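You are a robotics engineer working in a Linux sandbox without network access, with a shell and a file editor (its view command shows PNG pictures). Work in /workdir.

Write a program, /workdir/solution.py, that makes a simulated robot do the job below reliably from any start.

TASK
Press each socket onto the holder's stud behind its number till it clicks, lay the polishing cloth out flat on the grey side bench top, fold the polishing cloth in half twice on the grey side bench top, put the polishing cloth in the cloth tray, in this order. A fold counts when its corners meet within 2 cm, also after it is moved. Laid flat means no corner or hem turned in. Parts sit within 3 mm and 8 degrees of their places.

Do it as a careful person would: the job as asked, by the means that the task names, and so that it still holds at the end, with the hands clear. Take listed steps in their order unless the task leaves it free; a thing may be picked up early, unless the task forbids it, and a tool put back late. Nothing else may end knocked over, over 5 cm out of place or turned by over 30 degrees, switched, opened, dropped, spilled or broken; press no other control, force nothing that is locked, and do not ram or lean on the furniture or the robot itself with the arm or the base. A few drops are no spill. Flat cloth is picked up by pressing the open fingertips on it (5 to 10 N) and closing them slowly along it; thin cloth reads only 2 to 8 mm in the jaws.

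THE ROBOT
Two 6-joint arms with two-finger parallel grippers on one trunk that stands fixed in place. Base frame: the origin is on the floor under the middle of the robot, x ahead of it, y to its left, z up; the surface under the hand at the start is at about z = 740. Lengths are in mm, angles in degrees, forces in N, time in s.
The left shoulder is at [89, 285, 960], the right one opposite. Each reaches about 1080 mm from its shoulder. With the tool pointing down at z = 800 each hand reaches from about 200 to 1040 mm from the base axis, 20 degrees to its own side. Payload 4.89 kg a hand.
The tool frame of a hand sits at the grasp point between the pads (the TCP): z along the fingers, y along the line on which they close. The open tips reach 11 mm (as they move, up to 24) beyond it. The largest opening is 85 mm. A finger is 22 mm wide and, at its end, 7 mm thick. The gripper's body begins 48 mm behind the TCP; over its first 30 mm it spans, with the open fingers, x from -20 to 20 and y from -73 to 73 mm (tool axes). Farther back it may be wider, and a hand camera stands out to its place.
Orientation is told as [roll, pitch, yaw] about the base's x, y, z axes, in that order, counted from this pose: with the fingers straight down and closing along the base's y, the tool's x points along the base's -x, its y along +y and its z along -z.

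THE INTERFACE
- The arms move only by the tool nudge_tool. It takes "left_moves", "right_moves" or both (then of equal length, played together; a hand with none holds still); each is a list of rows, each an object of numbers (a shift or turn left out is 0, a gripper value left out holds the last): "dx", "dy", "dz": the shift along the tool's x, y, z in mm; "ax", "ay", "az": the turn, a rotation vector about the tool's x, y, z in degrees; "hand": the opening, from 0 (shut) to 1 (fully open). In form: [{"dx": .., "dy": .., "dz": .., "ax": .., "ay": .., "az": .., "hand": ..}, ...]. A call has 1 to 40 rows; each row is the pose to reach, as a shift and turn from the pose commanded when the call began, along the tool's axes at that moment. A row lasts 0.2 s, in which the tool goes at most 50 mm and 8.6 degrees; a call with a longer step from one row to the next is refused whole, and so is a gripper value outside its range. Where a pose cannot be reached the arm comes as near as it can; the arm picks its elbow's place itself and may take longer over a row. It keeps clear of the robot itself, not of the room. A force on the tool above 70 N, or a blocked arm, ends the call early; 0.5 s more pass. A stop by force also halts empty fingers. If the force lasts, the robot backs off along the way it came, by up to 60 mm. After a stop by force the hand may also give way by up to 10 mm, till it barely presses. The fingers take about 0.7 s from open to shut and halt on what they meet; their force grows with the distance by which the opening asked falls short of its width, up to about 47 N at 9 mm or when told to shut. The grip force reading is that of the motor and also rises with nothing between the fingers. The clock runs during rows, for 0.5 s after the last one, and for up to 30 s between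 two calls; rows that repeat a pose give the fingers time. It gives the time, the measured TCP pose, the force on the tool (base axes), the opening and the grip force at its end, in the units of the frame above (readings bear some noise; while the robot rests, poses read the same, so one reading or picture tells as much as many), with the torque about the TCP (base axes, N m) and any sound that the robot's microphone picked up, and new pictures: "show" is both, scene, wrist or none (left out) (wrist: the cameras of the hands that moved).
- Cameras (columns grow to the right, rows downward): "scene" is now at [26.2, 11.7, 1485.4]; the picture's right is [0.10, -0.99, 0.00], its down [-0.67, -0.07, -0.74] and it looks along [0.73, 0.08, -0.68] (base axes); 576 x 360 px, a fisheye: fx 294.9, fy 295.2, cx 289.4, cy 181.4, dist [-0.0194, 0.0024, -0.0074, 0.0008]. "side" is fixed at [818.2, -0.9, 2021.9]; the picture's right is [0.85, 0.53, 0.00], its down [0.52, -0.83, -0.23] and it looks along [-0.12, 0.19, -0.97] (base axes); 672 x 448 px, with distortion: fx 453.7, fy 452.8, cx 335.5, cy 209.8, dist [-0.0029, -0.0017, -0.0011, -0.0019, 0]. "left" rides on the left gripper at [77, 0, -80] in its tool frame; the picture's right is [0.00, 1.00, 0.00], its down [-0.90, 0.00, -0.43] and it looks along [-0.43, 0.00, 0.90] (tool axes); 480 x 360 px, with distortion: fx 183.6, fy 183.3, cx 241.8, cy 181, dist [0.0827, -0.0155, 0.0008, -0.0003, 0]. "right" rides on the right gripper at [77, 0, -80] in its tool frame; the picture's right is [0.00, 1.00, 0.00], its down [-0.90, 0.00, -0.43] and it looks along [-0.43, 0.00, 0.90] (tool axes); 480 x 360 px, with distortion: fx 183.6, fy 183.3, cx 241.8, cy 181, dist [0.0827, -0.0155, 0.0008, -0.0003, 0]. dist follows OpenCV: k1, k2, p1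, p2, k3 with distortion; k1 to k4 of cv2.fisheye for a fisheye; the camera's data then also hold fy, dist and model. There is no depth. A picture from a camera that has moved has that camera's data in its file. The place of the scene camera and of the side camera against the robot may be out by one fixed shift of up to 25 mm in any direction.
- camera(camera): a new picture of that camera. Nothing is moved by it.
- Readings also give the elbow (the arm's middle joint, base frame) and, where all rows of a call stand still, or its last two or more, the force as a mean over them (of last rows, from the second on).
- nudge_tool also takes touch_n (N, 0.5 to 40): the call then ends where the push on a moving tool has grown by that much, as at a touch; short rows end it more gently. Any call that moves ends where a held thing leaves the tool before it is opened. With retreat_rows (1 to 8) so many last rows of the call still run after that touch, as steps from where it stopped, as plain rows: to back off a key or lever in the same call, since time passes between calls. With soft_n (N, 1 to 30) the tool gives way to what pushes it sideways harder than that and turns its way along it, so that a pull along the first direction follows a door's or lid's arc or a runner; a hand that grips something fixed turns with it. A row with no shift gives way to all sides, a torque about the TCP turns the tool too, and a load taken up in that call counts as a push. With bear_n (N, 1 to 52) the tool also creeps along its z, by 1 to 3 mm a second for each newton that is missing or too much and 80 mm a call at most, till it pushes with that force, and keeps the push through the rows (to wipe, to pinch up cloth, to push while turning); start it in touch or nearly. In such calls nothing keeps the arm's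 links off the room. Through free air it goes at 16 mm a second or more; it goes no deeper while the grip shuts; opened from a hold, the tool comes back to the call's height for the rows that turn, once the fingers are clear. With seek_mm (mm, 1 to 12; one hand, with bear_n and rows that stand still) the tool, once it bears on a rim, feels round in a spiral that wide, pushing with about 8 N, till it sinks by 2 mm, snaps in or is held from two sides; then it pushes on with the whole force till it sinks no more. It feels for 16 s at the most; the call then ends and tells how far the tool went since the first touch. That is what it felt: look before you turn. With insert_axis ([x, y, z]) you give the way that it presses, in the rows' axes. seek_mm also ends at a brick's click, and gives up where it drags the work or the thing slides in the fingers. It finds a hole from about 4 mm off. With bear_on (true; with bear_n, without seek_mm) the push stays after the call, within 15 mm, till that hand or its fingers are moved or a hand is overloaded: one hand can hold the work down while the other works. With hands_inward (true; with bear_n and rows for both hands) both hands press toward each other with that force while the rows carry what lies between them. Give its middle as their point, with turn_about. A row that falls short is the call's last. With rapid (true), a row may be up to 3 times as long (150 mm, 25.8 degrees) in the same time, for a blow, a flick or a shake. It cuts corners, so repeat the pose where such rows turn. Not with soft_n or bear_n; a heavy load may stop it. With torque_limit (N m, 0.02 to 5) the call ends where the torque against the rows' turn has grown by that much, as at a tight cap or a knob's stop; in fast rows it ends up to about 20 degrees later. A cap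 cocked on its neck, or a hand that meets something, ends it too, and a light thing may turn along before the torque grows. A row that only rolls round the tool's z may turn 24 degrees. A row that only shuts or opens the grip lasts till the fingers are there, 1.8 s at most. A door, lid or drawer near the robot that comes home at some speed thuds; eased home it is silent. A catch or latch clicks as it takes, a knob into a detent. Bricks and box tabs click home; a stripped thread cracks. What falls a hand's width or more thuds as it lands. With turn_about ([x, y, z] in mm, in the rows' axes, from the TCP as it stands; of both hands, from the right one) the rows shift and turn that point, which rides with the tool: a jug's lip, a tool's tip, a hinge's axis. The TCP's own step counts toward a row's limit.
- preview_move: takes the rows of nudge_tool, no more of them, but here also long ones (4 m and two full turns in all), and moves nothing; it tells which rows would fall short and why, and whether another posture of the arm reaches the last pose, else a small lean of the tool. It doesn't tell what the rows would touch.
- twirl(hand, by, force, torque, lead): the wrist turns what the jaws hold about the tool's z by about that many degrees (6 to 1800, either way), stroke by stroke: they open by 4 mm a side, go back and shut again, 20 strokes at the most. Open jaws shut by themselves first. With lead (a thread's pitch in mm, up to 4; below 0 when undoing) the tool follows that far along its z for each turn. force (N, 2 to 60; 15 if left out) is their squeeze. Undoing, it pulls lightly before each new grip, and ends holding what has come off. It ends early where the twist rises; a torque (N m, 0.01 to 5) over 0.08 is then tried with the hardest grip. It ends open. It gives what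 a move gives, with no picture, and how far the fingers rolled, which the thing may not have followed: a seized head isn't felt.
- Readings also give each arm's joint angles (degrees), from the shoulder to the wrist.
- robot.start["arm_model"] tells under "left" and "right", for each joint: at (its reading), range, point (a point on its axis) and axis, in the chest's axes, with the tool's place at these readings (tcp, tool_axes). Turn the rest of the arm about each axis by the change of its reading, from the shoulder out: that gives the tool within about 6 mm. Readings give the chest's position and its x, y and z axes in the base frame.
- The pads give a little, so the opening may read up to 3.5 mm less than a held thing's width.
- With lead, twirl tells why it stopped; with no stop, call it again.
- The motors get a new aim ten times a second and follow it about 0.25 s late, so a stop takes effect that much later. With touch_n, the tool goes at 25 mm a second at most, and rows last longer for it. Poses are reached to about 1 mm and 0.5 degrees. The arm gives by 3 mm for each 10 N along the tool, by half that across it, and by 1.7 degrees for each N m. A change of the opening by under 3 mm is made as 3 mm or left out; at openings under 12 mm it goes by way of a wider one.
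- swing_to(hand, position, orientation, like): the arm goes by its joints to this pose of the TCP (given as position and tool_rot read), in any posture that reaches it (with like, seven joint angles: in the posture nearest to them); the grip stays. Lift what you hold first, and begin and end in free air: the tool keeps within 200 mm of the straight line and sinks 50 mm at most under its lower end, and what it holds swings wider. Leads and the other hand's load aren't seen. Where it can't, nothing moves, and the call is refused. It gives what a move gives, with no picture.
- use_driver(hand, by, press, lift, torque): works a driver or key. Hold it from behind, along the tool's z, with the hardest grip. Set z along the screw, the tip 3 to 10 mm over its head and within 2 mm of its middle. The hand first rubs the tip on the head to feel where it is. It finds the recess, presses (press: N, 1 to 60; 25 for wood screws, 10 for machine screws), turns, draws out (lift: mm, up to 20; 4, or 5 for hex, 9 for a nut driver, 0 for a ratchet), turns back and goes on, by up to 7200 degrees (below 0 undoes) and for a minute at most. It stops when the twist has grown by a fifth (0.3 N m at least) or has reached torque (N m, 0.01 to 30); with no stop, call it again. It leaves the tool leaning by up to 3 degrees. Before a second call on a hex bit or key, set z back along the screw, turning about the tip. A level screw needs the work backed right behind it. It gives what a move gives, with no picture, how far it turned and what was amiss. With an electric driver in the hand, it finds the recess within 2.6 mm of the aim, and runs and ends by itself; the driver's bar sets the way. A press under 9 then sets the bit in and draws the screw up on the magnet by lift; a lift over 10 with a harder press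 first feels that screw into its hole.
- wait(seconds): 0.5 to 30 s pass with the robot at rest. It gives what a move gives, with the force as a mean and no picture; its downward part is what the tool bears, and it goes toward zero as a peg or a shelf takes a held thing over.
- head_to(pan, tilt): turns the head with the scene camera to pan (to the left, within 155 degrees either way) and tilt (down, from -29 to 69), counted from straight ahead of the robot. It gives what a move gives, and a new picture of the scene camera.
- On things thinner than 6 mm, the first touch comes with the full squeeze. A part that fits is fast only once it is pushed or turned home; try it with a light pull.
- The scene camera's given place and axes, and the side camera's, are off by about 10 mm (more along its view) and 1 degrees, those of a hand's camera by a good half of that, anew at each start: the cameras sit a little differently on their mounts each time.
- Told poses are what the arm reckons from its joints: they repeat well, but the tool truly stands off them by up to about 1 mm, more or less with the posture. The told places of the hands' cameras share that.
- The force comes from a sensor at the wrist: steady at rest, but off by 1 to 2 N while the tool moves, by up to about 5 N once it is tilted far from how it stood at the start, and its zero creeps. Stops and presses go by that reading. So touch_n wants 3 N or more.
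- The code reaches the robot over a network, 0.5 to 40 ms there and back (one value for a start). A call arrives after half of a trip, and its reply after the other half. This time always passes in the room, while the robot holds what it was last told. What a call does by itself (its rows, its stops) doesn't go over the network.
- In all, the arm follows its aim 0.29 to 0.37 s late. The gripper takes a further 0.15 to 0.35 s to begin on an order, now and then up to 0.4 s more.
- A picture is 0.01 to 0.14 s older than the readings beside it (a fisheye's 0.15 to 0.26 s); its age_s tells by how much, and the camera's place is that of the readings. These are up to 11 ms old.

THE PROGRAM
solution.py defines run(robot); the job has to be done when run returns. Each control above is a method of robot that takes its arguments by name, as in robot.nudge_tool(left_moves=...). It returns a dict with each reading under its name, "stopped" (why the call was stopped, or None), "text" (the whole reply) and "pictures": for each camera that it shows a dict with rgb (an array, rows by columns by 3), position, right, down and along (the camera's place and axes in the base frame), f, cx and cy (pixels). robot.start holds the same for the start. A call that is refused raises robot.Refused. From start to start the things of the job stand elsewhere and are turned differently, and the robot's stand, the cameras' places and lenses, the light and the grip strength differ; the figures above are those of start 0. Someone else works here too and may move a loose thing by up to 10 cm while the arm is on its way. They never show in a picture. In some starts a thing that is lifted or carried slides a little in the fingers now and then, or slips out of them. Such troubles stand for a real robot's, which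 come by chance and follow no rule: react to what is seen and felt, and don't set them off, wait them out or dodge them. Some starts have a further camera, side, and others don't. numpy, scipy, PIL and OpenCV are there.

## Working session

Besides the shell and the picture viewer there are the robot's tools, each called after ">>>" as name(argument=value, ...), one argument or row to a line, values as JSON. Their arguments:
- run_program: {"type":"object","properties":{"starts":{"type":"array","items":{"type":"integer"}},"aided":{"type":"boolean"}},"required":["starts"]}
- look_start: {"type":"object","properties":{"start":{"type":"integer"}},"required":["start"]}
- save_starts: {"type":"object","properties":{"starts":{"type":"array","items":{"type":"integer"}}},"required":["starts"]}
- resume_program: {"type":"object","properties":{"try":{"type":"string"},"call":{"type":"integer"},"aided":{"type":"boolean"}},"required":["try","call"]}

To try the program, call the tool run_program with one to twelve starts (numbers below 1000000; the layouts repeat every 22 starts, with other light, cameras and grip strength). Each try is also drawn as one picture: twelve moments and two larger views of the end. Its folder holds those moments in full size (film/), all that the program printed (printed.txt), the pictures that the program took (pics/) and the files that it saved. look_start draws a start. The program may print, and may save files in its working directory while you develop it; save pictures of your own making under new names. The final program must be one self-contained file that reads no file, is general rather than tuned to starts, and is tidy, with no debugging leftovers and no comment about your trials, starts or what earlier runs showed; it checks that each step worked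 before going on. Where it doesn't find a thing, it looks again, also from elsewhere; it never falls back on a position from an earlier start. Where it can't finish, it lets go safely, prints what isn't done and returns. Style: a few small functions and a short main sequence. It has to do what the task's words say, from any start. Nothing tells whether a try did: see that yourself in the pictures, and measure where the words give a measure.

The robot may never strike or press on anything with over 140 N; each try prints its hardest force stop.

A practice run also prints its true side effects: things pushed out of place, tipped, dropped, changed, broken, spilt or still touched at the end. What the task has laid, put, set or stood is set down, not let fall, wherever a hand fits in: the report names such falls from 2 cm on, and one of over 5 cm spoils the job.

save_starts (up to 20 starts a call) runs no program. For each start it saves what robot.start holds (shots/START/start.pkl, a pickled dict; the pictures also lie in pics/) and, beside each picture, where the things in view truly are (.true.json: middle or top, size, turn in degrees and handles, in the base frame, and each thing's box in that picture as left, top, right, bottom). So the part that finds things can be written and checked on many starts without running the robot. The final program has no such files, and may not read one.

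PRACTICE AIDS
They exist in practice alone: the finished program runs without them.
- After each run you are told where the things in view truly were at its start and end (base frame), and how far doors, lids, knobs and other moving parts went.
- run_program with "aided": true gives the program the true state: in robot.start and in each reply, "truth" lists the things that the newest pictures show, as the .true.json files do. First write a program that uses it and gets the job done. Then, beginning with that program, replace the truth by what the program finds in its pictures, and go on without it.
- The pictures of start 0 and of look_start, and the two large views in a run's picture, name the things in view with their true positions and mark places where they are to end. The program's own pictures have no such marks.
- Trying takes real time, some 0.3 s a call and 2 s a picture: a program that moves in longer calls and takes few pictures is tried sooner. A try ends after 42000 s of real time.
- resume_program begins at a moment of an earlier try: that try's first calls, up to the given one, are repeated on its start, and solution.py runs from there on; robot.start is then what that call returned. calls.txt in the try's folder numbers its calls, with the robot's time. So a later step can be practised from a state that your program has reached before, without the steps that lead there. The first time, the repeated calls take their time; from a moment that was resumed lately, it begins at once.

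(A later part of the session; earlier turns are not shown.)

>>> run_program(
  starts=[0,1,3,6,8,11,15,16,19,21],
  aided=true,
)

```text
start 0: the program crashed; ended at 1671 s after 693 calls; force stops 0; side effects: none; picture: runs/047_start0/film.png
truly, at the start (base frame, mm): ten millimetre socket middle [620.0, 449.0, 763.0], turned -90.0 degrees; eleven millimetre socket middle [680.0, 425.0, 763.0], turned -53.0 degrees; twelve millimetre socket middle [620.0, 303.0, 763.0], turned -16.0 degrees; thirteen millimetre socket middle [680.0, 328.0, 763.0], turned 21.0 degrees; fourteen millimetre socket middle [680.0, 522.0, 763.0], turned 58.0 degrees; fifteen millimetre socket middle [620.0, 352.0, 763.0], turned 95.0 degrees; seventeen millimetre socket middle [680.0, 376.0, 763.0], turned 132.0 degrees; nineteen millimetre socket middle [620.0, 400.0, 763.0], turned 169.0 degrees; twenty-one millimetre socket middle [680.0, 473.0, 763.0], turned -154.0 degrees; twenty-two millimetre socket middle [620.0, 497.0, 763.0], turned -117.0 degrees; twenty-four millimetre socket middle [680.0, 279.0, 763.0], turned -80.0 degrees; polishing cloth middle [750.0, 10.0, 762.0], its own corners [[759.0, 138.0, 741.0], [739.0, 18.0, 741.0], [696.0, -113.0, 747.0], [755.0, -94.0, 783.0]], 19% lying open; grey side bench top top [863.0, 95.0, 740.0], turned -90.0 degrees; cloth tray inside top [719.0, -251.0, 744.0], turned -113.0 degrees; cloth tray middle [719.0, -251.0, 757.0], turned -113.0 degrees; draining pan middle [650.0, 400.0, 746.0], turned -90.0 degrees
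truly, at the end (base frame, mm): ten millimetre socket middle [620.0, 449.0, 763.0], turned -90.0 degrees; eleven millimetre socket middle [680.0, 425.0, 763.0], turned -53.0 degrees; twelve millimetre socket middle [620.0, 303.0, 763.0], turned -16.0 degrees; thirteen millimetre socket middle [680.0, 328.0, 763.0], turned 21.0 degrees; fourteen millimetre socket middle [680.0, 522.0, 763.0], turned 58.0 degrees; fifteen millimetre socket middle [620.0, 352.0, 763.0], turned 95.0 degrees; seventeen millimetre socket middle [680.0, 376.0, 763.0], turned 132.0 degrees; nineteen millimetre socket middle [620.0, 400.0, 763.0], turned 169.0 degrees; twenty-one millimetre socket middle [680.0, 473.0, 763.0], turned -154.0 degrees; twenty-two millimetre socket middle [620.0, 497.0, 763.0], turned -117.0 degrees; twenty-four millimetre socket middle [680.0, 279.0, 763.0], turned -80.0 degrees; polishing cloth middle [719.0, -260.0, 748.0], its own corners [[609.0, -296.0, 753.0], [611.0, -295.0, 752.0], [612.0, -304.0, 745.0], [640.0, -324.0, 754.0]], 28% lying open; grey side bench top top [863.0, 95.0, 740.0], turned -90.0 degrees; cloth tray inside top [721.0, -252.0, 744.0], turned -113.0 degrees; draining pan middle [650.0, 400.0, 746.0], turned -90.0 degrees; cloth tray middle [721.0, -252.0, 757.0], turned -113.0 degrees
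Traceback (most recent call last):
  File "solution.py", line 5, in run
    put_cloth_away(arms,bench); log('DONE')
    ~~~~~~~~~~~~~~^^^^^^^^^^^^
  File "/workdir/src/g_handle.py", line 212, in put_cloth_away
    raise Trouble("the cloth does not lie neatly folded in its tray")
xc.Trouble: the cloth does not lie neatly folded in its tray

start 1: the program crashed; ended at 1183 s after 511 calls; force stops 0; side effects: none; picture: runs/047_start1/film.png
truly, at the start (base frame, mm): ten millimetre socket middle [670.0, 499.0, 763.0], turned -90.0 degrees; eleven millimetre socket middle [730.0, 475.0, 763.0], turned -53.0 degrees; twelve millimetre socket middle [670.0, 353.0, 763.0], turned -16.0 degrees; thirteen millimetre socket middle [748.0, 382.0, 755.0], turned 107.0 degrees; fourteen millimetre socket middle [730.0, 572.0, 763.0], turned 58.0 degrees; fifteen millimetre socket middle [670.0, 402.0, 763.0], turned 95.0 degrees; seventeen millimetre socket middle [730.0, 426.0, 763.0], turned 132.0 degrees; nineteen millimetre socket middle [670.0, 450.0, 763.0], turned 169.0 degrees; twenty-one millimetre socket middle [730.0, 523.0, 763.0], turned -154.0 degrees; twenty-two millimetre socket middle [670.0, 547.0, 763.0], turned -117.0 degrees; twenty-four millimetre socket middle [730.0, 329.0, 763.0], turned -80.0 degrees; polishing cloth middle [800.0, 58.0, 760.0], its own corners [[809.0, 188.0, 741.0], [790.0, 68.0, 741.0], [742.0, -65.0, 741.0], [789.0, -46.0, 752.0]], 20% lying open; grey side bench top top [913.0, 145.0, 740.0], turned -90.0 degrees; cloth tray inside top [772.0, -231.0, 744.0], turned -77.0 degrees; cloth tray middle [772.0, -231.0, 757.0], turned -77.0 degrees; draining pan middle [700.0, 450.0, 746.0], turned -90.0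 degrees
truly, at the end (base frame, mm): ten millimetre socket middle [670.0, 499.0, 763.0], turned -90.0 degrees; eleven millimetre socket middle [730.0, 475.0, 763.0], turned -53.0 degrees; twelve millimetre socket middle [670.0, 353.0, 763.0], turned -16.0 degrees; thirteen millimetre socket middle [748.0, 382.0, 755.0], turned 107.0 degrees; fourteen millimetre socket middle [730.0, 572.0, 763.0], turned 58.0 degrees; fifteen millimetre socket middle [670.0, 402.0, 763.0], turned 95.0 degrees; seventeen millimetre socket middle [730.0, 426.0, 763.0], turned 132.0 degrees; nineteen millimetre socket middle [670.0, 450.0, 763.0], turned 169.0 degrees; twenty-one millimetre socket middle [730.0, 523.0, 763.0], turned -154.0 degrees; twenty-two millimetre socket middle [670.0, 547.0, 763.0], turned -117.0 degrees; twenty-four millimetre socket middle [730.0, 329.0, 763.0], turned -80.0 degrees; polishing cloth middle [781.0, -235.0, 749.0], its own corners [[753.0, -343.0, 752.0], [712.0, -322.0, 745.0], [711.0, -328.0, 749.0], [730.0, -328.0, 761.0]], 28% lying open; grey side bench top top [913.0, 145.0, 740.0], turned -90.0 degrees; cloth tray inside top [772.0, -230.0, 744.0], turned -77.0 degrees; draining pan middle [700.0, 450.0, 746.0], turned -90.0 degrees; cloth tray middle [772.0, -230.0, 757.0], turned -77.0 degrees
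Traceback (most recent call last):
  File "solution.py", line 5, in run
    put_cloth_away(arms,bench); log('DONE')
    ~~~~~~~~~~~~~~^^^^^^^^^^^^
  File "/workdir/src/g_handle.py", line 212, in put_cloth_away
    raise Trouble("the cloth does not lie neatly folded in its tray")
xc.Trouble: the cloth does not lie neatly folded in its tray

start 3: the program crashed; ended at 1097 s after 468 calls; force stops 0; side effects: none; picture: runs/047_start3/film.png
truly, at the start (base frame, mm): ten millimetre socket middle [620.0, 399.0, 763.0], turned -90.0 degrees; eleven millimetre socket middle [680.0, 375.0, 763.0], turned -53.0 degrees; twelve millimetre socket middle [620.0, 253.0, 763.0], turned -16.0 degrees; thirteen millimetre socket middle [680.0, 278.0, 763.0], turned 21.0 degrees; fourteen millimetre socket middle [680.0, 472.0, 763.0], turned 58.0 degrees; fifteen millimetre socket middle [620.0, 302.0, 763.0], turned 95.0 degrees; seventeen millimetre socket middle [680.0, 326.0, 763.0], turned 132.0 degrees; nineteen millimetre socket middle [620.0, 350.0, 763.0], turned 169.0 degrees; twenty-one millimetre socket middle [680.0, 423.0, 763.0], turned -154.0 degrees; twenty-two millimetre socket middle [620.0, 447.0, 763.0], turned -117.0 degrees; twenty-four millimetre socket middle [680.0, 229.0, 763.0], turned -80.0 degrees; polishing cloth middle [750.0, -42.0, 760.0], its own corners [[759.0, 88.0, 741.0], [740.0, -32.0, 741.0], [692.0, -165.0, 741.0], [739.0, -146.0, 752.0]], 20% lying open; grey side bench top top [863.0, 45.0, 740.0], turned -90.0 degrees; cloth tray inside top [737.0, -315.0, 744.0], turned -102.0 degrees; draining pan middle [650.0, 350.0, 746.0], turned -90.0 degrees; cloth tray middle [737.0, -315.0, 757.0], turned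 -102.0 degrees
truly, at the end (base frame, mm): ten millimetre socket middle [620.0, 399.0, 763.0], turned -90.0 degrees; eleven millimetre socket middle [680.0, 375.0, 763.0], turned -53.0 degrees; twelve millimetre socket middle [620.0, 253.0, 763.0], turned -16.0 degrees; thirteen millimetre socket middle [680.0, 278.0, 763.0], turned 21.0 degrees; fourteen millimetre socket middle [680.0, 472.0, 763.0], turned 58.0 degrees; fifteen millimetre socket middle [620.0, 302.0, 763.0], turned 95.0 degrees; seventeen millimetre socket middle [680.0, 326.0, 763.0], turned 132.0 degrees; nineteen millimetre socket middle [620.0, 350.0, 763.0], turned 169.0 degrees; twenty-one millimetre socket middle [680.0, 423.0, 763.0], turned -154.0 degrees; twenty-two millimetre socket middle [620.0, 447.0, 763.0], turned -117.0 degrees; twenty-four millimetre socket middle [680.0, 229.0, 763.0], turned -80.0 degrees; polishing cloth middle [723.0, -314.0, 751.0], its own corners [[628.0, -291.0, 777.0], [649.0, -406.0, 745.0], [629.0, -391.0, 745.0], [628.0, -300.0, 786.0]], 30% lying open; grey side bench top top [863.0, 45.0, 740.0], turned -90.0 degrees; cloth tray inside top [738.0, -324.0, 744.0], turned -102.0 degrees; draining pan middle [650.0, 350.0, 746.0], turned -90.0 degrees; cloth tray middle [738.0, -324.0, 757.0], turned -102.0 degrees
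Traceback (most recent call last):
  File "solution.py", line 5, in run
    put_cloth_away(arms,bench); log('DONE')
    ~~~~~~~~~~~~~~^^^^^^^^^^^^
  File "/workdir/src/g_handle.py", line 212, in put_cloth_away
    raise Trouble("the cloth does not lie neatly folded in its tray")
xc.Trouble: the cloth does not lie neatly folded in its tray

start 6: the program crashed; ended at 923 s after 386 calls; force stops 0; side effects: none; picture: runs/047_start6/film.png
truly, at the start (base frame, mm): ten millimetre socket middle [570.0, 399.0, 763.0], turned -90.0 degrees; eleven millimetre socket middle [630.0, 375.0, 763.0], turned -53.0 degrees; twelve millimetre socket middle [570.0, 254.0, 763.0], turned -16.0 degrees; thirteen millimetre socket middle [630.0, 278.0, 763.0], turned 21.0 degrees; fourteen millimetre socket middle [630.0, 472.0, 763.0], turned 58.0 degrees; fifteen millimetre socket middle [570.0, 302.0, 763.0], turned 95.0 degrees; seventeen millimetre socket middle [630.0, 326.0, 763.0], turned 132.0 degrees; nineteen millimetre socket middle [570.0, 351.0, 763.0], turned 169.0 degrees; twenty-one millimetre socket middle [630.0, 423.0, 763.0], turned -154.0 degrees; twenty-two millimetre socket middle [570.0, 448.0, 763.0], turned -117.0 degrees; twenty-four millimetre socket middle [630.0, 229.0, 763.0], turned -80.0 degrees; polishing cloth middle [693.0, -36.0, 763.0], its own corners [[709.0, 88.0, 741.0], [689.0, -32.0, 741.0], [650.0, -165.0, 751.0], [619.0, -71.0, 773.0]], 18% lying open; grey side bench top top [813.0, 45.0, 740.0], turned -90.0 degrees; cloth tray inside top [679.0, -283.0, 744.0], turned -65.0 degrees; cloth tray middle [679.0, -283.0, 757.0], turned -65.0 degrees; draining pan middle [600.0, 350.0, 746.0], turned -90.0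 degrees
truly, at the end (base frame, mm): ten millimetre socket middle [570.0, 399.0, 763.0], turned -90.0 degrees; eleven millimetre socket middle [630.0, 375.0, 763.0], turned -53.0 degrees; twelve millimetre socket middle [570.0, 254.0, 763.0], turned -16.0 degrees; thirteen millimetre socket middle [630.0, 278.0, 763.0], turned 21.0 degrees; fourteen millimetre socket middle [630.0, 472.0, 763.0], turned 58.0 degrees; fifteen millimetre socket middle [570.0, 302.0, 763.0], turned 95.0 degrees; seventeen millimetre socket middle [630.0, 326.0, 763.0], turned 132.0 degrees; nineteen millimetre socket middle [570.0, 351.0, 763.0], turned 169.0 degrees; twenty-one millimetre socket middle [630.0, 423.0, 763.0], turned -154.0 degrees; twenty-two millimetre socket middle [570.0, 448.0, 763.0], turned -117.0 degrees; twenty-four millimetre socket middle [630.0, 229.0, 763.0], turned -80.0 degrees; polishing cloth middle [795.0, -28.0, 755.0], its own corners [[651.0, 39.0, 741.0], [817.0, 98.0, 743.0], [812.0, -82.0, 744.0], [779.0, -67.0, 763.0]], 28% lying open; grey side bench top top [813.0, 45.0, 740.0], turned -90.0 degrees; cloth tray inside top [676.0, -278.0, 744.0], turned -64.0 degrees; draining pan middle [600.0, 350.0, 746.0], turned -90.0 degrees; cloth tray middle [676.0, -278.0, 757.0], turned -64.0 degrees
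Traceback (most recent call last):
  File "solution.py", line 5, in run
    put_cloth_away(arms,bench); log('DONE')
    ~~~~~~~~~~~~~~^^^^^^^^^^^^
  File "/workdir/src/g_handle.py", line 205, in put_cloth_away
    flat = spread(arms, bench)
  File "/workdir/src/h_spread.py", line 121, in spread
    raise Trouble("the cloth could not be laid out flat")
xc.Trouble: the cloth could not be laid out flat

start 8: the program crashed; ended at 405 s after 195 calls; force stops 0; side effects: sk cloth on the floor; picture: runs/047_start8/film.png
truly, at the start (base frame, mm): ten millimetre socket middle [570.0, 399.0, 763.0], turned -90.0 degrees; eleven millimetre socket middle [630.0, 375.0, 763.0], turned -53.0 degrees; twelve millimetre socket middle [570.0, 254.0, 763.0], turned -16.0 degrees; thirteen millimetre socket middle [630.0, 278.0, 763.0], turned 21.0 degrees; fourteen millimetre socket middle [630.0, 472.0, 763.0], turned 58.0 degrees; fifteen millimetre socket middle [570.0, 302.0, 763.0], turned 95.0 degrees; seventeen millimetre socket middle [630.0, 326.0, 763.0], turned 132.0 degrees; nineteen millimetre socket middle [570.0, 351.0, 763.0], turned 169.0 degrees; twenty-one millimetre socket middle [630.0, 423.0, 763.0], turned -154.0 degrees; twenty-two millimetre socket middle [570.0, 448.0, 763.0], turned -117.0 degrees; twenty-four millimetre socket middle [630.0, 229.0, 763.0], turned -80.0 degrees; polishing cloth middle [700.0, -42.0, 760.0], its own corners [[709.0, 88.0, 741.0], [689.0, -32.0, 741.0], [641.0, -165.0, 741.0], [686.0, -144.0, 753.0]], 20% lying open; grey side bench top top [813.0, 45.0, 740.0], turned -90.0 degrees; cloth tray inside top [674.0, -311.0, 744.0], turned -59.0 degrees; draining pan middle [600.0, 350.0, 746.0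], turned -90.0 degrees; cloth tray middle [674.0, -311.0, 757.0], turned -59.0 degrees
truly, at the end (base frame, mm): ten millimetre socket middle [570.0, 399.0, 763.0], turned -90.0 degrees; eleven millimetre socket middle [630.0, 375.0, 763.0], turned -53.0 degrees; twelve millimetre socket middle [570.0, 254.0, 763.0], turned -16.0 degrees; thirteen millimetre socket middle [630.0, 278.0, 763.0], turned 21.0 degrees; fourteen millimetre socket middle [630.0, 472.0, 763.0], turned 58.0 degrees; fifteen millimetre socket middle [570.0, 302.0, 763.0], turned 95.0 degrees; seventeen millimetre socket middle [630.0, 326.0, 763.0], turned 132.0 degrees; nineteen millimetre socket middle [570.0, 351.0, 763.0], turned 169.0 degrees; twenty-one millimetre socket middle [630.0, 423.0, 763.0], turned -154.0 degrees; twenty-two millimetre socket middle [570.0, 448.0, 763.0], turned -117.0 degrees; twenty-four millimetre socket middle [630.0, 229.0, 763.0], turned -80.0 degrees; polishing cloth middle [423.0, -89.0, 12.0], its own corners [[610.0, -119.0, 1.0], [341.0, -31.0, 15.0], [430.0, -150.0, 10.0], [438.0, -127.0, 2.0]], 27% lying open; grey side bench top top [813.0, 45.0, 740.0], turned -90.0 degrees; cloth tray inside top [673.0, -309.0, 744.0], turned -59.0 degrees; draining pan middle [600.0, 350.0, 746.0], turned -90.0 degrees; cloth tray middle [673.0, -309.0, 757.0], turned -59.0 degrees
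Traceback (most recent call last):
  File "solution.py", line 5, in run
    put_cloth_away(arms,bench); log('DONE')
    ~~~~~~~~~~~~~~^^^^^^^^^^^^
  File "/workdir/src/g_handle.py", line 205, in put_cloth_away
    flat = spread(arms, bench)
  File "/workdir/src/h_spread.py", line 109, in spread
    outline = look_at_cloth(arms, bench)
  File "/workdir/src/f_cloth.py", line 157, in look_at_cloth
    raise Trouble("the polishing cloth was not found")
xc.Trouble: the polishing cloth was not found

start 11: the program ran to its end; ended at 430 s after 184 calls; force stops 0; side effects: none; picture: runs/047_start11/film.png
truly, at the start (base frame, mm): ten millimetre socket middle [620.0, 399.0, 763.0], turned -90.0 degrees; eleven millimetre socket middle [680.0, 375.0, 763.0], turned -53.0 degrees; twelve millimetre socket middle [620.0, 253.0, 763.0], turned -16.0 degrees; thirteen millimetre socket middle [680.0, 278.0, 763.0], turned 21.0 degrees; fourteen millimetre socket middle [680.0, 472.0, 763.0], turned 58.0 degrees; fifteen millimetre socket middle [620.0, 302.0, 763.0], turned 95.0 degrees; seventeen millimetre socket middle [680.0, 326.0, 763.0], turned 132.0 degrees; nineteen millimetre socket middle [620.0, 350.0, 763.0], turned 169.0 degrees; twenty-one millimetre socket middle [680.0, 423.0, 763.0], turned -154.0 degrees; twenty-two millimetre socket middle [620.0, 447.0, 763.0], turned -117.0 degrees; twenty-four millimetre socket middle [680.0, 229.0, 763.0], turned -80.0 degrees; polishing cloth middle [750.0, -42.0, 760.0], its own corners [[759.0, 88.0, 741.0], [740.0, -32.0, 741.0], [692.0, -165.0, 741.0], [741.0, -146.0, 751.0]], 20% lying open; grey side bench top top [863.0, 45.0, 740.0], turned -90.0 degrees; cloth tray inside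 top [685.0, -293.0, 744.0], turned -88.0 degrees; cloth tray middle [685.0, -293.0, 757.0], turned -88.0 degrees; draining pan middle [650.0, 350.0, 746.0], turned -90.0 degrees
truly, at the end (base frame, mm): ten millimetre socket middle [620.0, 399.0, 763.0], turned -90.0 degrees; eleven millimetre socket middle [680.0, 375.0, 763.0], turned -53.0 degrees; twelve millimetre socket middle [620.0, 253.0, 763.0], turned -16.0 degrees; thirteen millimetre socket middle [680.0, 278.0, 763.0], turned 21.0 degrees; fourteen millimetre socket middle [680.0, 472.0, 763.0], turned 58.0 degrees; fifteen millimetre socket middle [620.0, 302.0, 763.0], turned 95.0 degrees; seventeen millimetre socket middle [680.0, 326.0, 763.0], turned 132.0 degrees; nineteen millimetre socket middle [620.0, 350.0, 763.0], turned 169.0 degrees; twenty-one millimetre socket middle [680.0, 423.0, 763.0], turned -154.0 degrees; twenty-two millimetre socket middle [620.0, 447.0, 763.0], turned -117.0 degrees; twenty-four millimetre socket middle [680.0, 229.0, 763.0], turned -80.0 degrees; polishing cloth middle [684.0, -289.0, 748.0], its own corners [[601.0, -368.0, 747.0], [602.0, -370.0, 751.0], [601.0, -368.0, 752.0], [618.0, -373.0, 745.0]], 27% lying open; grey side bench top top [863.0, 45.0, 740.0], turned -90.0 degrees; cloth tray inside top [684.0, -290.0, 744.0], turned -88.0 degrees; draining pan middle [650.0, 350.0, 746.0], turned -90.0 degrees; cloth tray middle [684.0, -290.0, 757.0], turned -88.0 degrees

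start 15: the program ran to its end; ended at 366 s after 166 calls; force stops 0; side effects: none; picture: runs/047_start15/film.png
truly, at the start (base frame, mm): ten millimetre socket middle [520.0, 399.0, 763.0], turned -90.0 degrees; eleven millimetre socket middle [580.0, 375.0, 763.0], turned -53.0 degrees; twelve millimetre socket middle [520.0, 254.0, 763.0], turned -16.0 degrees; thirteen millimetre socket middle [580.0, 278.0, 763.0], turned 21.0 degrees; fourteen millimetre socket middle [580.0, 472.0, 763.0], turned 58.0 degrees; fifteen millimetre socket middle [520.0, 302.0, 763.0], turned 95.0 degrees; seventeen millimetre socket middle [580.0, 326.0, 763.0], turned 132.0 degrees; nineteen millimetre socket middle [520.0, 351.0, 763.0], turned 169.0 degrees; twenty-one millimetre socket middle [580.0, 423.0, 763.0], turned -154.0 degrees; twenty-two millimetre socket middle [520.0, 448.0, 763.0], turned -117.0 degrees; twenty-four millimetre socket middle [580.0, 229.0, 763.0], turned -80.0 degrees; polishing cloth middle [650.0, -42.0, 760.0], its own corners [[659.0, 88.0, 741.0], [640.0, -32.0, 741.0], [592.0, -165.0, 741.0], [639.0, -146.0, 752.0]], 20% lying open; grey side bench top top [763.0, 45.0, 740.0], turned -90.0 degrees; cloth tray inside top [574.0, -338.0, 744.0], turned -86.0 degrees; draining pan middle [550.0, 350.0, 746.0], turned -90.0 degrees; cloth tray middle [574.0, -338.0, 757.0], turned -86.0 degrees
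truly, at the end (base frame, mm): ten millimetre socket middle [520.0, 399.0, 763.0], turned -90.0 degrees; eleven millimetre socket middle [580.0, 375.0, 763.0], turned -53.0 degrees; twelve millimetre socket middle [520.0, 254.0, 763.0], turned -16.0 degrees; thirteen millimetre socket middle [580.0, 278.0, 763.0], turned 21.0 degrees; fourteen millimetre socket middle [580.0, 472.0, 763.0], turned 58.0 degrees; fifteen millimetre socket middle [520.0, 302.0, 763.0], turned 95.0 degrees; seventeen millimetre socket middle [580.0, 326.0, 763.0], turned 132.0 degrees; nineteen millimetre socket middle [520.0, 351.0, 763.0], turned 169.0 degrees; twenty-one millimetre socket middle [580.0, 423.0, 763.0], turned -154.0 degrees; twenty-two millimetre socket middle [520.0, 448.0, 763.0], turned -117.0 degrees; twenty-four millimetre socket middle [580.0, 229.0, 763.0], turned -80.0 degrees; polishing cloth middle [566.0, -346.0, 748.0], its own corners [[485.0, -432.0, 747.0], [496.0, -432.0, 745.0], [505.0, -437.0, 745.0], [488.0, -428.0, 750.0]], 27% lying open; grey side bench top top [763.0, 45.0, 740.0], turned -90.0 degrees; cloth tray inside top [574.0, -338.0, 744.0], turned -85.0 degrees; draining pan middle [550.0, 350.0, 746.0], turned -90.0 degrees; cloth tray middle [574.0, -338.0, 757.0], turned -85.0 degrees

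start 16: the program crashed; ended at 630 s after 283 calls; force stops 0; side effects: sk cloth on the floor; picture: runs/047_start16/film.png
truly, at the start (base frame, mm): ten millimetre socket middle [570.0, 499.0, 763.0], turned -90.0 degrees; eleven millimetre socket middle [630.0, 475.0, 763.0], turned -53.0 degrees; twelve millimetre socket middle [570.0, 354.0, 763.0], turned -16.0 degrees; thirteen millimetre socket middle [630.0, 378.0, 763.0], turned 21.0 degrees; fourteen millimetre socket middle [630.0, 572.0, 763.0], turned 58.0 degrees; fifteen millimetre socket middle [570.0, 402.0, 763.0], turned 95.0 degrees; seventeen millimetre socket middle [630.0, 426.0, 763.0], turned 132.0 degrees; nineteen millimetre socket middle [560.0, 446.0, 757.0], turned -75.0 degrees; twenty-one millimetre socket middle [630.0, 523.0, 763.0], turned -154.0 degrees; twenty-two millimetre socket middle [570.0, 548.0, 763.0], turned -117.0 degrees; twenty-four millimetre socket middle [630.0, 329.0, 763.0], turned -80.0 degrees; polishing cloth middle [698.0, 61.0, 762.0], its own corners [[709.0, 188.0, 741.0], [690.0, 68.0, 741.0], [638.0, -51.0, 749.0], [656.0, -25.0, 756.0]], 18% lying open; grey side bench top top [813.0, 145.0, 740.0], turned -90.0 degrees; cloth tray inside top [680.0, -194.0, 744.0], turned -110.0 degrees; draining pan middle [600.0, 450.0, 746.0], turned -90.0 degrees; socket holder middle [770.0, 425.0, 751.0], turned -90.0 degrees
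truly, at the end (base frame, mm): ten millimetre socket middle [570.0, 499.0, 763.0], turned -90.0 degrees; eleven millimetre socket middle [630.0, 475.0, 763.0], turned -53.0 degrees; twelve millimetre socket middle [570.0, 354.0, 763.0], turned -16.0 degrees; thirteen millimetre socket middle [630.0, 378.0, 763.0], turned 21.0 degrees; fourteen millimetre socket middle [630.0, 572.0, 763.0], turned 58.0 degrees; fifteen millimetre socket middle [570.0, 402.0, 763.0], turned 95.0 degrees; seventeen millimetre socket middle [630.0, 426.0, 763.0], turned 132.0 degrees; nineteen millimetre socket middle [560.0, 446.0, 757.0], turned -75.0 degrees; twenty-one millimetre socket middle [630.0, 523.0, 763.0], turned -154.0 degrees; twenty-two millimetre socket middle [570.0, 548.0, 763.0], turned -117.0 degrees; twenty-four millimetre socket middle [630.0, 329.0, 763.0], turned -80.0 degrees; polishing cloth middle [479.0, 44.0, 12.0], its own corners [[556.0, 8.0, 7.0], [473.0, -27.0, 1.0], [358.0, -59.0, 1.0], [615.0, 69.0, 23.0]], 29% lying open; grey side bench top top [813.0, 145.0, 740.0], turned -90.0 degrees; cloth tray inside top [681.0, -192.0, 744.0], turned -110.0 degrees; draining pan middle [600.0, 450.0, 746.0], turned -90.0 degrees; cloth tray middle [681.0, -192.0, 757.0], turned -110.0 degrees
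Traceback (most recent call last):
  File "solution.py", line 5, in run
    put_cloth_away(arms,bench); log('DONE')
    ~~~~~~~~~~~~~~^^^^^^^^^^^^
  File "/workdir/src/g_handle.py", line 205, in put_cloth_away
    flat = spread(arms, bench)
  File "/workdir/src/h_spread.py", line 109, in spread
    outline = look_at_cloth(arms, bench)
  File "/workdir/src/f_cloth.py", line 157, in look_at_cloth
    raise Trouble("the polishing cloth was not found")
xc.Trouble: the polishing cloth was not found

start 19: the program crashed; ended at 1013 s after 431 calls; force stops 0; side effects: none; picture: runs/047_start19/film.png
truly, at the start (base frame, mm): ten millimetre socket middle [520.0, 449.0, 763.0], turned -90.0 degrees; eleven millimetre socket middle [580.0, 425.0, 763.0], turned -53.0 degrees; twelve millimetre socket middle [520.0, 304.0, 763.0], turned -16.0 degrees; thirteen millimetre socket middle [580.0, 328.0, 763.0], turned 21.0 degrees; fourteen millimetre socket middle [580.0, 522.0, 763.0], turned 58.0 degrees; fifteen millimetre socket middle [520.0, 352.0, 763.0], turned 95.0 degrees; seventeen millimetre socket middle [580.0, 376.0, 763.0], turned 132.0 degrees; nineteen millimetre socket middle [520.0, 401.0, 763.0], turned 169.0 degrees; twenty-one millimetre socket middle [580.0, 473.0, 763.0], turned -154.0 degrees; twenty-two millimetre socket middle [520.0, 498.0, 763.0], turned -117.0 degrees; twenty-four millimetre socket middle [580.0, 279.0, 763.0], turned -80.0 degrees; polishing cloth middle [650.0, 8.0, 760.0], its own corners [[659.0, 138.0, 741.0], [640.0, 18.0, 741.0], [592.0, -115.0, 741.0], [639.0, -96.0, 752.0]], 20% lying open; grey side bench top top [763.0, 95.0, 740.0], turned -90.0 degrees; cloth tray inside top [611.0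, -277.0, 744.0], turned -68.0 degrees; cloth tray middle [611.0, -277.0, 757.0], turned -68.0 degrees; draining pan middle [550.0, 400.0, 746.0], turned -90.0 degrees
truly, at the end (base frame, mm): ten millimetre socket middle [520.0, 449.0, 763.0], turned -90.0 degrees; eleven millimetre socket middle [580.0, 425.0, 763.0], turned -53.0 degrees; twelve millimetre socket middle [520.0, 304.0, 763.0], turned -16.0 degrees; thirteen millimetre socket middle [580.0, 328.0, 763.0], turned 21.0 degrees; fourteen millimetre socket middle [580.0, 522.0, 763.0], turned 58.0 degrees; fifteen millimetre socket middle [520.0, 352.0, 763.0], turned 95.0 degrees; seventeen millimetre socket middle [580.0, 376.0, 763.0], turned 132.0 degrees; nineteen millimetre socket middle [520.0, 401.0, 763.0], turned 169.0 degrees; twenty-one millimetre socket middle [580.0, 473.0, 763.0], turned -154.0 degrees; twenty-two millimetre socket middle [520.0, 498.0, 763.0], turned -117.0 degrees; twenty-four millimetre socket middle [580.0, 279.0, 763.0], turned -80.0 degrees; polishing cloth middle [651.0, 13.0, 744.0], its own corners [[728.0, 182.0, 749.0], [729.0, 164.0, 755.0], [714.0, -151.0, 747.0], [719.0, -144.0, 766.0]], 49% lying open; grey side bench top top [763.0, 95.0, 740.0], turned -90.0 degrees; cloth tray inside top [611.0, -272.0, 744.0], turned -69.0 degrees; draining pan middle [550.0, 400.0, 746.0], turned -90.0 degrees; cloth tray middle [611.0, -272.0, 757.0], turned -69.0 degrees
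Traceback (most recent call last):
  File "solution.py", line 5, in run
    put_cloth_away(arms,bench); log('DONE')
    ~~~~~~~~~~~~~~^^^^^^^^^^^^
  File "/workdir/src/g_handle.py", line 212, in put_cloth_away
    raise Trouble("the cloth does not lie neatly folded in its tray")
xc.Trouble: the cloth does not lie neatly folded in its tray

start 21: the program ran to its end; ended at 492 s after 228 calls; force stops 0; side effects: none; picture: runs/047_start21/film.png
truly, at the start (base frame, mm): ten millimetre socket middle [620.0, 399.0, 763.0], turned -90.0 degrees; eleven millimetre socket middle [680.0, 375.0, 763.0], turned -53.0 degrees; twelve millimetre socket middle [620.0, 253.0, 763.0], turned -16.0 degrees; thirteen millimetre socket middle [680.0, 278.0, 763.0], turned 21.0 degrees; fourteen millimetre socket middle [680.0, 472.0, 763.0], turned 58.0 degrees; fifteen millimetre socket middle [620.0, 302.0, 763.0], turned 95.0 degrees; seventeen millimetre socket middle [680.0, 326.0, 763.0], turned 132.0 degrees; nineteen millimetre socket middle [620.0, 350.0, 763.0], turned 169.0 degrees; twenty-one millimetre socket middle [680.0, 423.0, 763.0], turned -154.0 degrees; twenty-two millimetre socket middle [620.0, 447.0, 763.0], turned -117.0 degrees; twenty-four millimetre socket middle [680.0, 229.0, 763.0], turned -80.0 degrees; polishing cloth middle [750.0, -42.0, 760.0], its own corners [[759.0, 88.0, 741.0], [740.0, -32.0, 741.0], [692.0, -165.0, 741.0], [739.0, -146.0, 752.0]], 20% lying open; grey side bench top top [863.0, 45.0, 740.0], turned -90.0 degrees; cloth tray inside top [706.0, -325.0, 744.0], turned -102.0 degrees; draining pan middle [650.0, 350.0, 746.0], turned -90.0 degrees; socket holder middle [820.0, 325.0, 751.0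], turned -90.0 degrees
truly, at the end (base frame, mm): ten millimetre socket middle [620.0, 399.0, 763.0], turned -90.0 degrees; eleven millimetre socket middle [680.0, 375.0, 763.0], turned -53.0 degrees; twelve millimetre socket middle [620.0, 253.0, 763.0], turned -16.0 degrees; thirteen millimetre socket middle [680.0, 278.0, 763.0], turned 21.0 degrees; fourteen millimetre socket middle [680.0, 472.0, 763.0], turned 58.0 degrees; fifteen millimetre socket middle [620.0, 302.0, 763.0], turned 95.0 degrees; seventeen millimetre socket middle [680.0, 326.0, 763.0], turned 132.0 degrees; nineteen millimetre socket middle [620.0, 350.0, 763.0], turned 169.0 degrees; twenty-one millimetre socket middle [680.0, 423.0, 763.0], turned -154.0 degrees; twenty-two millimetre socket middle [620.0, 447.0, 763.0], turned -117.0 degrees; twenty-four millimetre socket middle [680.0, 229.0, 763.0], turned -80.0 degrees; polishing cloth middle [701.0, -337.0, 748.0], its own corners [[604.0, -392.0, 745.0], [620.0, -406.0, 748.0], [605.0, -391.0, 752.0], [602.0, -393.0, 746.0]], 27% lying open; grey side bench top top [863.0, 45.0, 740.0], turned -90.0 degrees; cloth tray inside top [705.0, -329.0, 744.0], turned -102.0 degrees; draining pan middle [650.0, 350.0, 746.0], turned -90.0 degrees; cloth tray middle [705.0, -329.0, 757.0], turned -102.0 degrees
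```

```bash
cd /workdir && python cs.py 047
```

```text
start0 t 1670.9 530.6 249.3 FLAT(7) 
   g[1.6,1.6] d[9.3,9.6] ex[4,-3,3,-1] fl[5,3] C[1,329,18,329,328,330] 
   g[2.3,2.3] d[14.6,13.9] ex[0,-2,0,-4] fl[1,2] C[2,2,9,10,4,9] 
   g[4.4,10.0] STOWED [4.5,-2.2] ex[1,14,-4,2] fl[2,4] C[3,5,37,38,6,41] REDO <235 fetch out of reach> <236 fetch out of reach> miss miss miss FLAT(3) 
   g[1.6,1.6] d[14.4,9.4] ex[4,4,0,-1] fl[2,4] C[329,5,329,3,330,328] 
   g[2.3,2.3] d[12.9,10.2] ex[5,1,3,-2] fl[2,3] C[9,2,5,6,8,7] 
   g[8.5,10.8] STOWED [-11.1,13.2] ex[32,14,6,28] fl[14,30] C[31,120,13,143,140,123] REDO <405 fetch out of reach> <406 fetch out of reach> <407 travel out of reach> FLAT(2) 
   g[1.6,1.6] d[18.7,7.3] ex[4,-5,12,-2] fl[4,5] C[330,4,328,12,331,328] 
   g[2.3,2.3] d[13.3,11.9] ex[8,4,0,-5] fl[2,4] C[9,3,12,14,12,12] 
   g[11.2,11.2] STOWED [-2.8,22.5] ex[43,6,9,53] fl[13,38] C[36,125,30,166,157,137] REDO <531 fetch out of reach> <532 fetch out of reach> FLAT(5) 
   g[1.6,1.6] d[15.0,10.5] ex[5,0,0,0] fl[5,4] C[11,327,13,328,337,318] 
   g[2.3,2.3] d[13.6,12.9] ex[4,-2,3,1] fl[1,4] C[8,7,11,13,8,6] 
   g[5.2,7.2] STOWED [1.5,-4.8] ex[7,17,-2,-6] fl[5,10] C[3,11,36,42,12,41] REDO
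start1 t 1182.7 578.9 300.9 FLAT(4) 
   g[0.0,1.5] ex[-4,-13,2,6] fl[8,6] C[326,333,335,326,467,466] REDO FLAT(1) 
   g[1.5,1.5] d[13.6,14.2] ex[3,0,4,1] fl[3,2] C[4,330,15,331,330,331] 
   g[2.4,2.4] d[14.1,11.4] ex[1,4,1,-4] fl[2,3] C[9,10,5,2,7,9] 
   g[6.3,11.7] STOWED [-6.5,10.1] ex[6,16,8,17] fl[18,19] C[95,23,85,12,78,101] REDO <224 fetch out of reach> <225 fetch out of reach> FLAT(3) 
   g[1.5,1.5] d[10.5,9.4] ex[5,0,-3,-2] fl[4,3] C[326,4,331,2,329,328] 
   g[2.4,2.4] d[13.8,10.1] ex[4,4,5,-3] fl[2,4] C[8,13,7,2,9,9] 
   g[7.5,11.7] STOWED [-2.1,7.4] ex[-2,-1,9,22] fl[18,15] C[31,140,6,124,120,144] REDO <364 fetch out of reach> <365 fetch out of reach> FLAT(4) 
   g[1.5,1.5] d[13.0,8.8] ex[5,1,2,-1] fl[4,3] C[3,330,12,328,332,326] 
   g[2.4,2.4] d[14.8,11.2] ex[2,0,5,-1] fl[2,2] C[3,5,5,7,7,5] 
   g[3.3,10.8] STOWED [7.1,-6.4] ex[13,3,6,4] fl[7,17] C[47,7,23,28,44,25] REDO
start3 t 1096.9 528.8 199.6 FLAT(3) 
   g[1.5,0.0] ex[0,0,2,0] fl[3,6] C[331,332,334,331,470,469] 
   g[2.0,0.0] ex[0,6,0,-16] fl[3,5] C[331,333,336,326,467,471] REDO FLAT(2) 
   g[2.0,0.0] ex[-3,2,1,0] fl[2,4] C[332,333,335,329,470,470] 
   g[1.5,0.0] ex[0,-2,0,1] fl[2,3] C[331,331,335,331,469,471] REDO FLAT(1) 
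   g[1.5,1.5] d[10.4,12.6] ex[2,0,9,-1] fl[4,3] C[4,332,16,333,335,330] 
   g[2.5,2.5] d[13.0,12.3] ex[1,2,1,0] fl[1,3] C[2,11,10,4,9,6] 
   g[3.5,6.0] STOWED [1.3,-12.6] ex[10,7,-2,-1] fl[5,12] C[4,39,34,2,36,6] REDO <286 fetch out of reach> <287 fetch out of reach> miss miss FLAT(5) 
   g[1.5,1.5] d[9.7,3.2] ex[6,-1,1,1] fl[7,4] C[13,326,9,330,333,323] 
   g[2.5,2.5] d[13.4,10.1] ex[3,0,8,0] fl[3,3] C[12,18,6,10,11,14] 
   g[5.2,11.5] STOWED [-13.7,-0.6] ex[10,14,13,13] fl[18,22] C[123,25,102,11,106,119] REDO
start6 t 922.5 480.0 198.9 FLAT(2) <79 take_hem left the tool> 
   g[1.7,1.7] d[15.8,0.9] ex[0,-8,6,4] fl[16,10] C[5,332,2,330,328,334] REDO FLAT(2) 
   g[1.7,1.7] d[14.6,9.3] ex[5,-10,1,1] fl[4,4] C[5,335,7,334,338,331] 
   g[2.3,2.3] d[15.6,17.6] ex[10,0,2,-2] fl[3,4] C[3,11,5,10,13,8] 
   g[11.9,11.2] STOWED [-3.0,-1.0] ex[-12,7,-7,1] fl[1,4] C[4,32,29,15,35,12] REDO <217 fetch out of reach> <218 fetch out of reach> miss miss <367 pinch left the tool>
start8 t 405.4 479.5 198.5 FLAT(3) 
   g[1.6,1.6] d[13.0,12.9] ex[7,1,2,-1] fl[4,3] C[332,5,332,5,337,327] 
   g[2.3,2.3] d[13.8,20.4] ex[3,-2,2,-1] fl[1,3] C[9,2,6,5,8,6] 
   g[8.5,12.3] STOWED [-15.8,8.8] ex[12,17,7,12] fl[16,21] C[16,113,23,91,106,98] REDO <175 fetch out of reach> <176 fetch out of reach>
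start11 t 430.0 530.2 199.5 FLAT(4) 
   g[1.6,2.0] d[13.1,1.1] ex[3,-2,2,0] fl[4,3] C[335,5,334,5,339,331] 
   g[2.4,2.4] d[15.2,11.3] ex[3,4,3,-4] fl[2,3] C[10,5,5,8,9,4] <163 take_hem left the tool> 
   g[6.4,7.2] STOWED [1.8,3.8] ex[-1,0,-3,3] fl[2,2] C[5,3,19,17,6,16] DONE
start15 t 365.6 430.1 198.8 FLAT(3) 
   g[1.5,1.5] d[9.7,8.0] ex[8,1,2,0] fl[4,3] C[332,8,333,6,339,326] 
   g[2.3,4.2] d[14.7,17.3] ex[4,-3,2,-2] fl[2,3] C[8,5,9,6,9,6] 
   g[12.2,9.1] STOWED [-9.0,-4.1] ex[3,6,-6,2] fl[4,4] C[11,10,19,5,20,10] DONE
start16 t 629.6 479.2 298.7 <46 pinch left the tool> <107 pinch left the tool> FLAT(8) 
   g[1.6,1.6] d[13.0,14.0] ex[4,0,1,-2] fl[5,4] C[328,4,326,10,327,327] 
   g[2.5,2.5] d[15.2,10.2] ex[0,5,8,-4] fl[4,3] C[14,9,8,7,8,13] 
   g[3.7,9.9] STOWED [-13.7,4.8] ex[-7,4,3,10] fl[11,13] C[31,86,6,67,65,88] REDO <254 fetch out of reach> <255 fetch out of reach> miss
start19 t 1013.4 428.5 248.8 FLAT(3) 
   g[2.0,1.6] d[12.7,9.2] ex[7,1,0,-3] fl[5,4] C[7,335,6,331,335,331] 
   g[2.3,2.3] d[13.8,18.0] ex[3,-2,6,-1] fl[5,3] C[5,5,9,12,4,12] 
   g[3.5,11.3] STOWED [-21.3,9.0] ex[30,20,0,7] fl[9,16] C[77,10,87,29,69,95] REDO <175 fetch out of reach> <176 fetch out of reach> <200 pinch left the tool> FLAT(3) 
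   g[1.6,1.2] d[11.3,8.2] FOLDED False False ex[4,11,5,13] fl[5,5] C[25,329,24,334,337,328] REDO FLAT(4) 
   g[1.6,0.0] ex[0,1,2,-5] fl[3,5] C[317,319,324,336,464,452] 
   g[1.6,1.6] d[16.6,10.9] ex[4,11,2,10] fl[6,6] C[24,320,25,335,335,322] 
   g[2.3,2.0] d[15.9,10.3] ex[6,1,15,-1] fl[3,3] C[28,11,34,3,36,27] REDO FLAT(2) 
   g[1.6,1.6] d[11.7,11.2] ex[6,-2,13,-4] fl[5,4] C[19,320,7,333,338,315] REDO
start21 t 491.7 528.4 198.5 FLAT(4) 
   g[0.0,1.6] ex[-3,1,0,2] fl[4,2] C[330,332,335,332,473,467] 
   g[0.0,1.6] ex[1,-2,1,3] fl[4,2] C[331,334,336,329,472,469] REDO FLAT(1) 
   g[1.6,1.6] d[10.1,9.2] ex[2,3,5,-1] fl[5,3] C[17,319,6,330,327,323] 
   g[2.3,2.3] d[13.5,12.3] ex[1,1,2,-2] fl[1,3] C[7,5,4,5,10,4] 
   g[3.6,4.7] STOWED [-0.8,-4.1] ex[4,4,-3,2] fl[2,6] C[21,22,7,2,7,21] DONE
```

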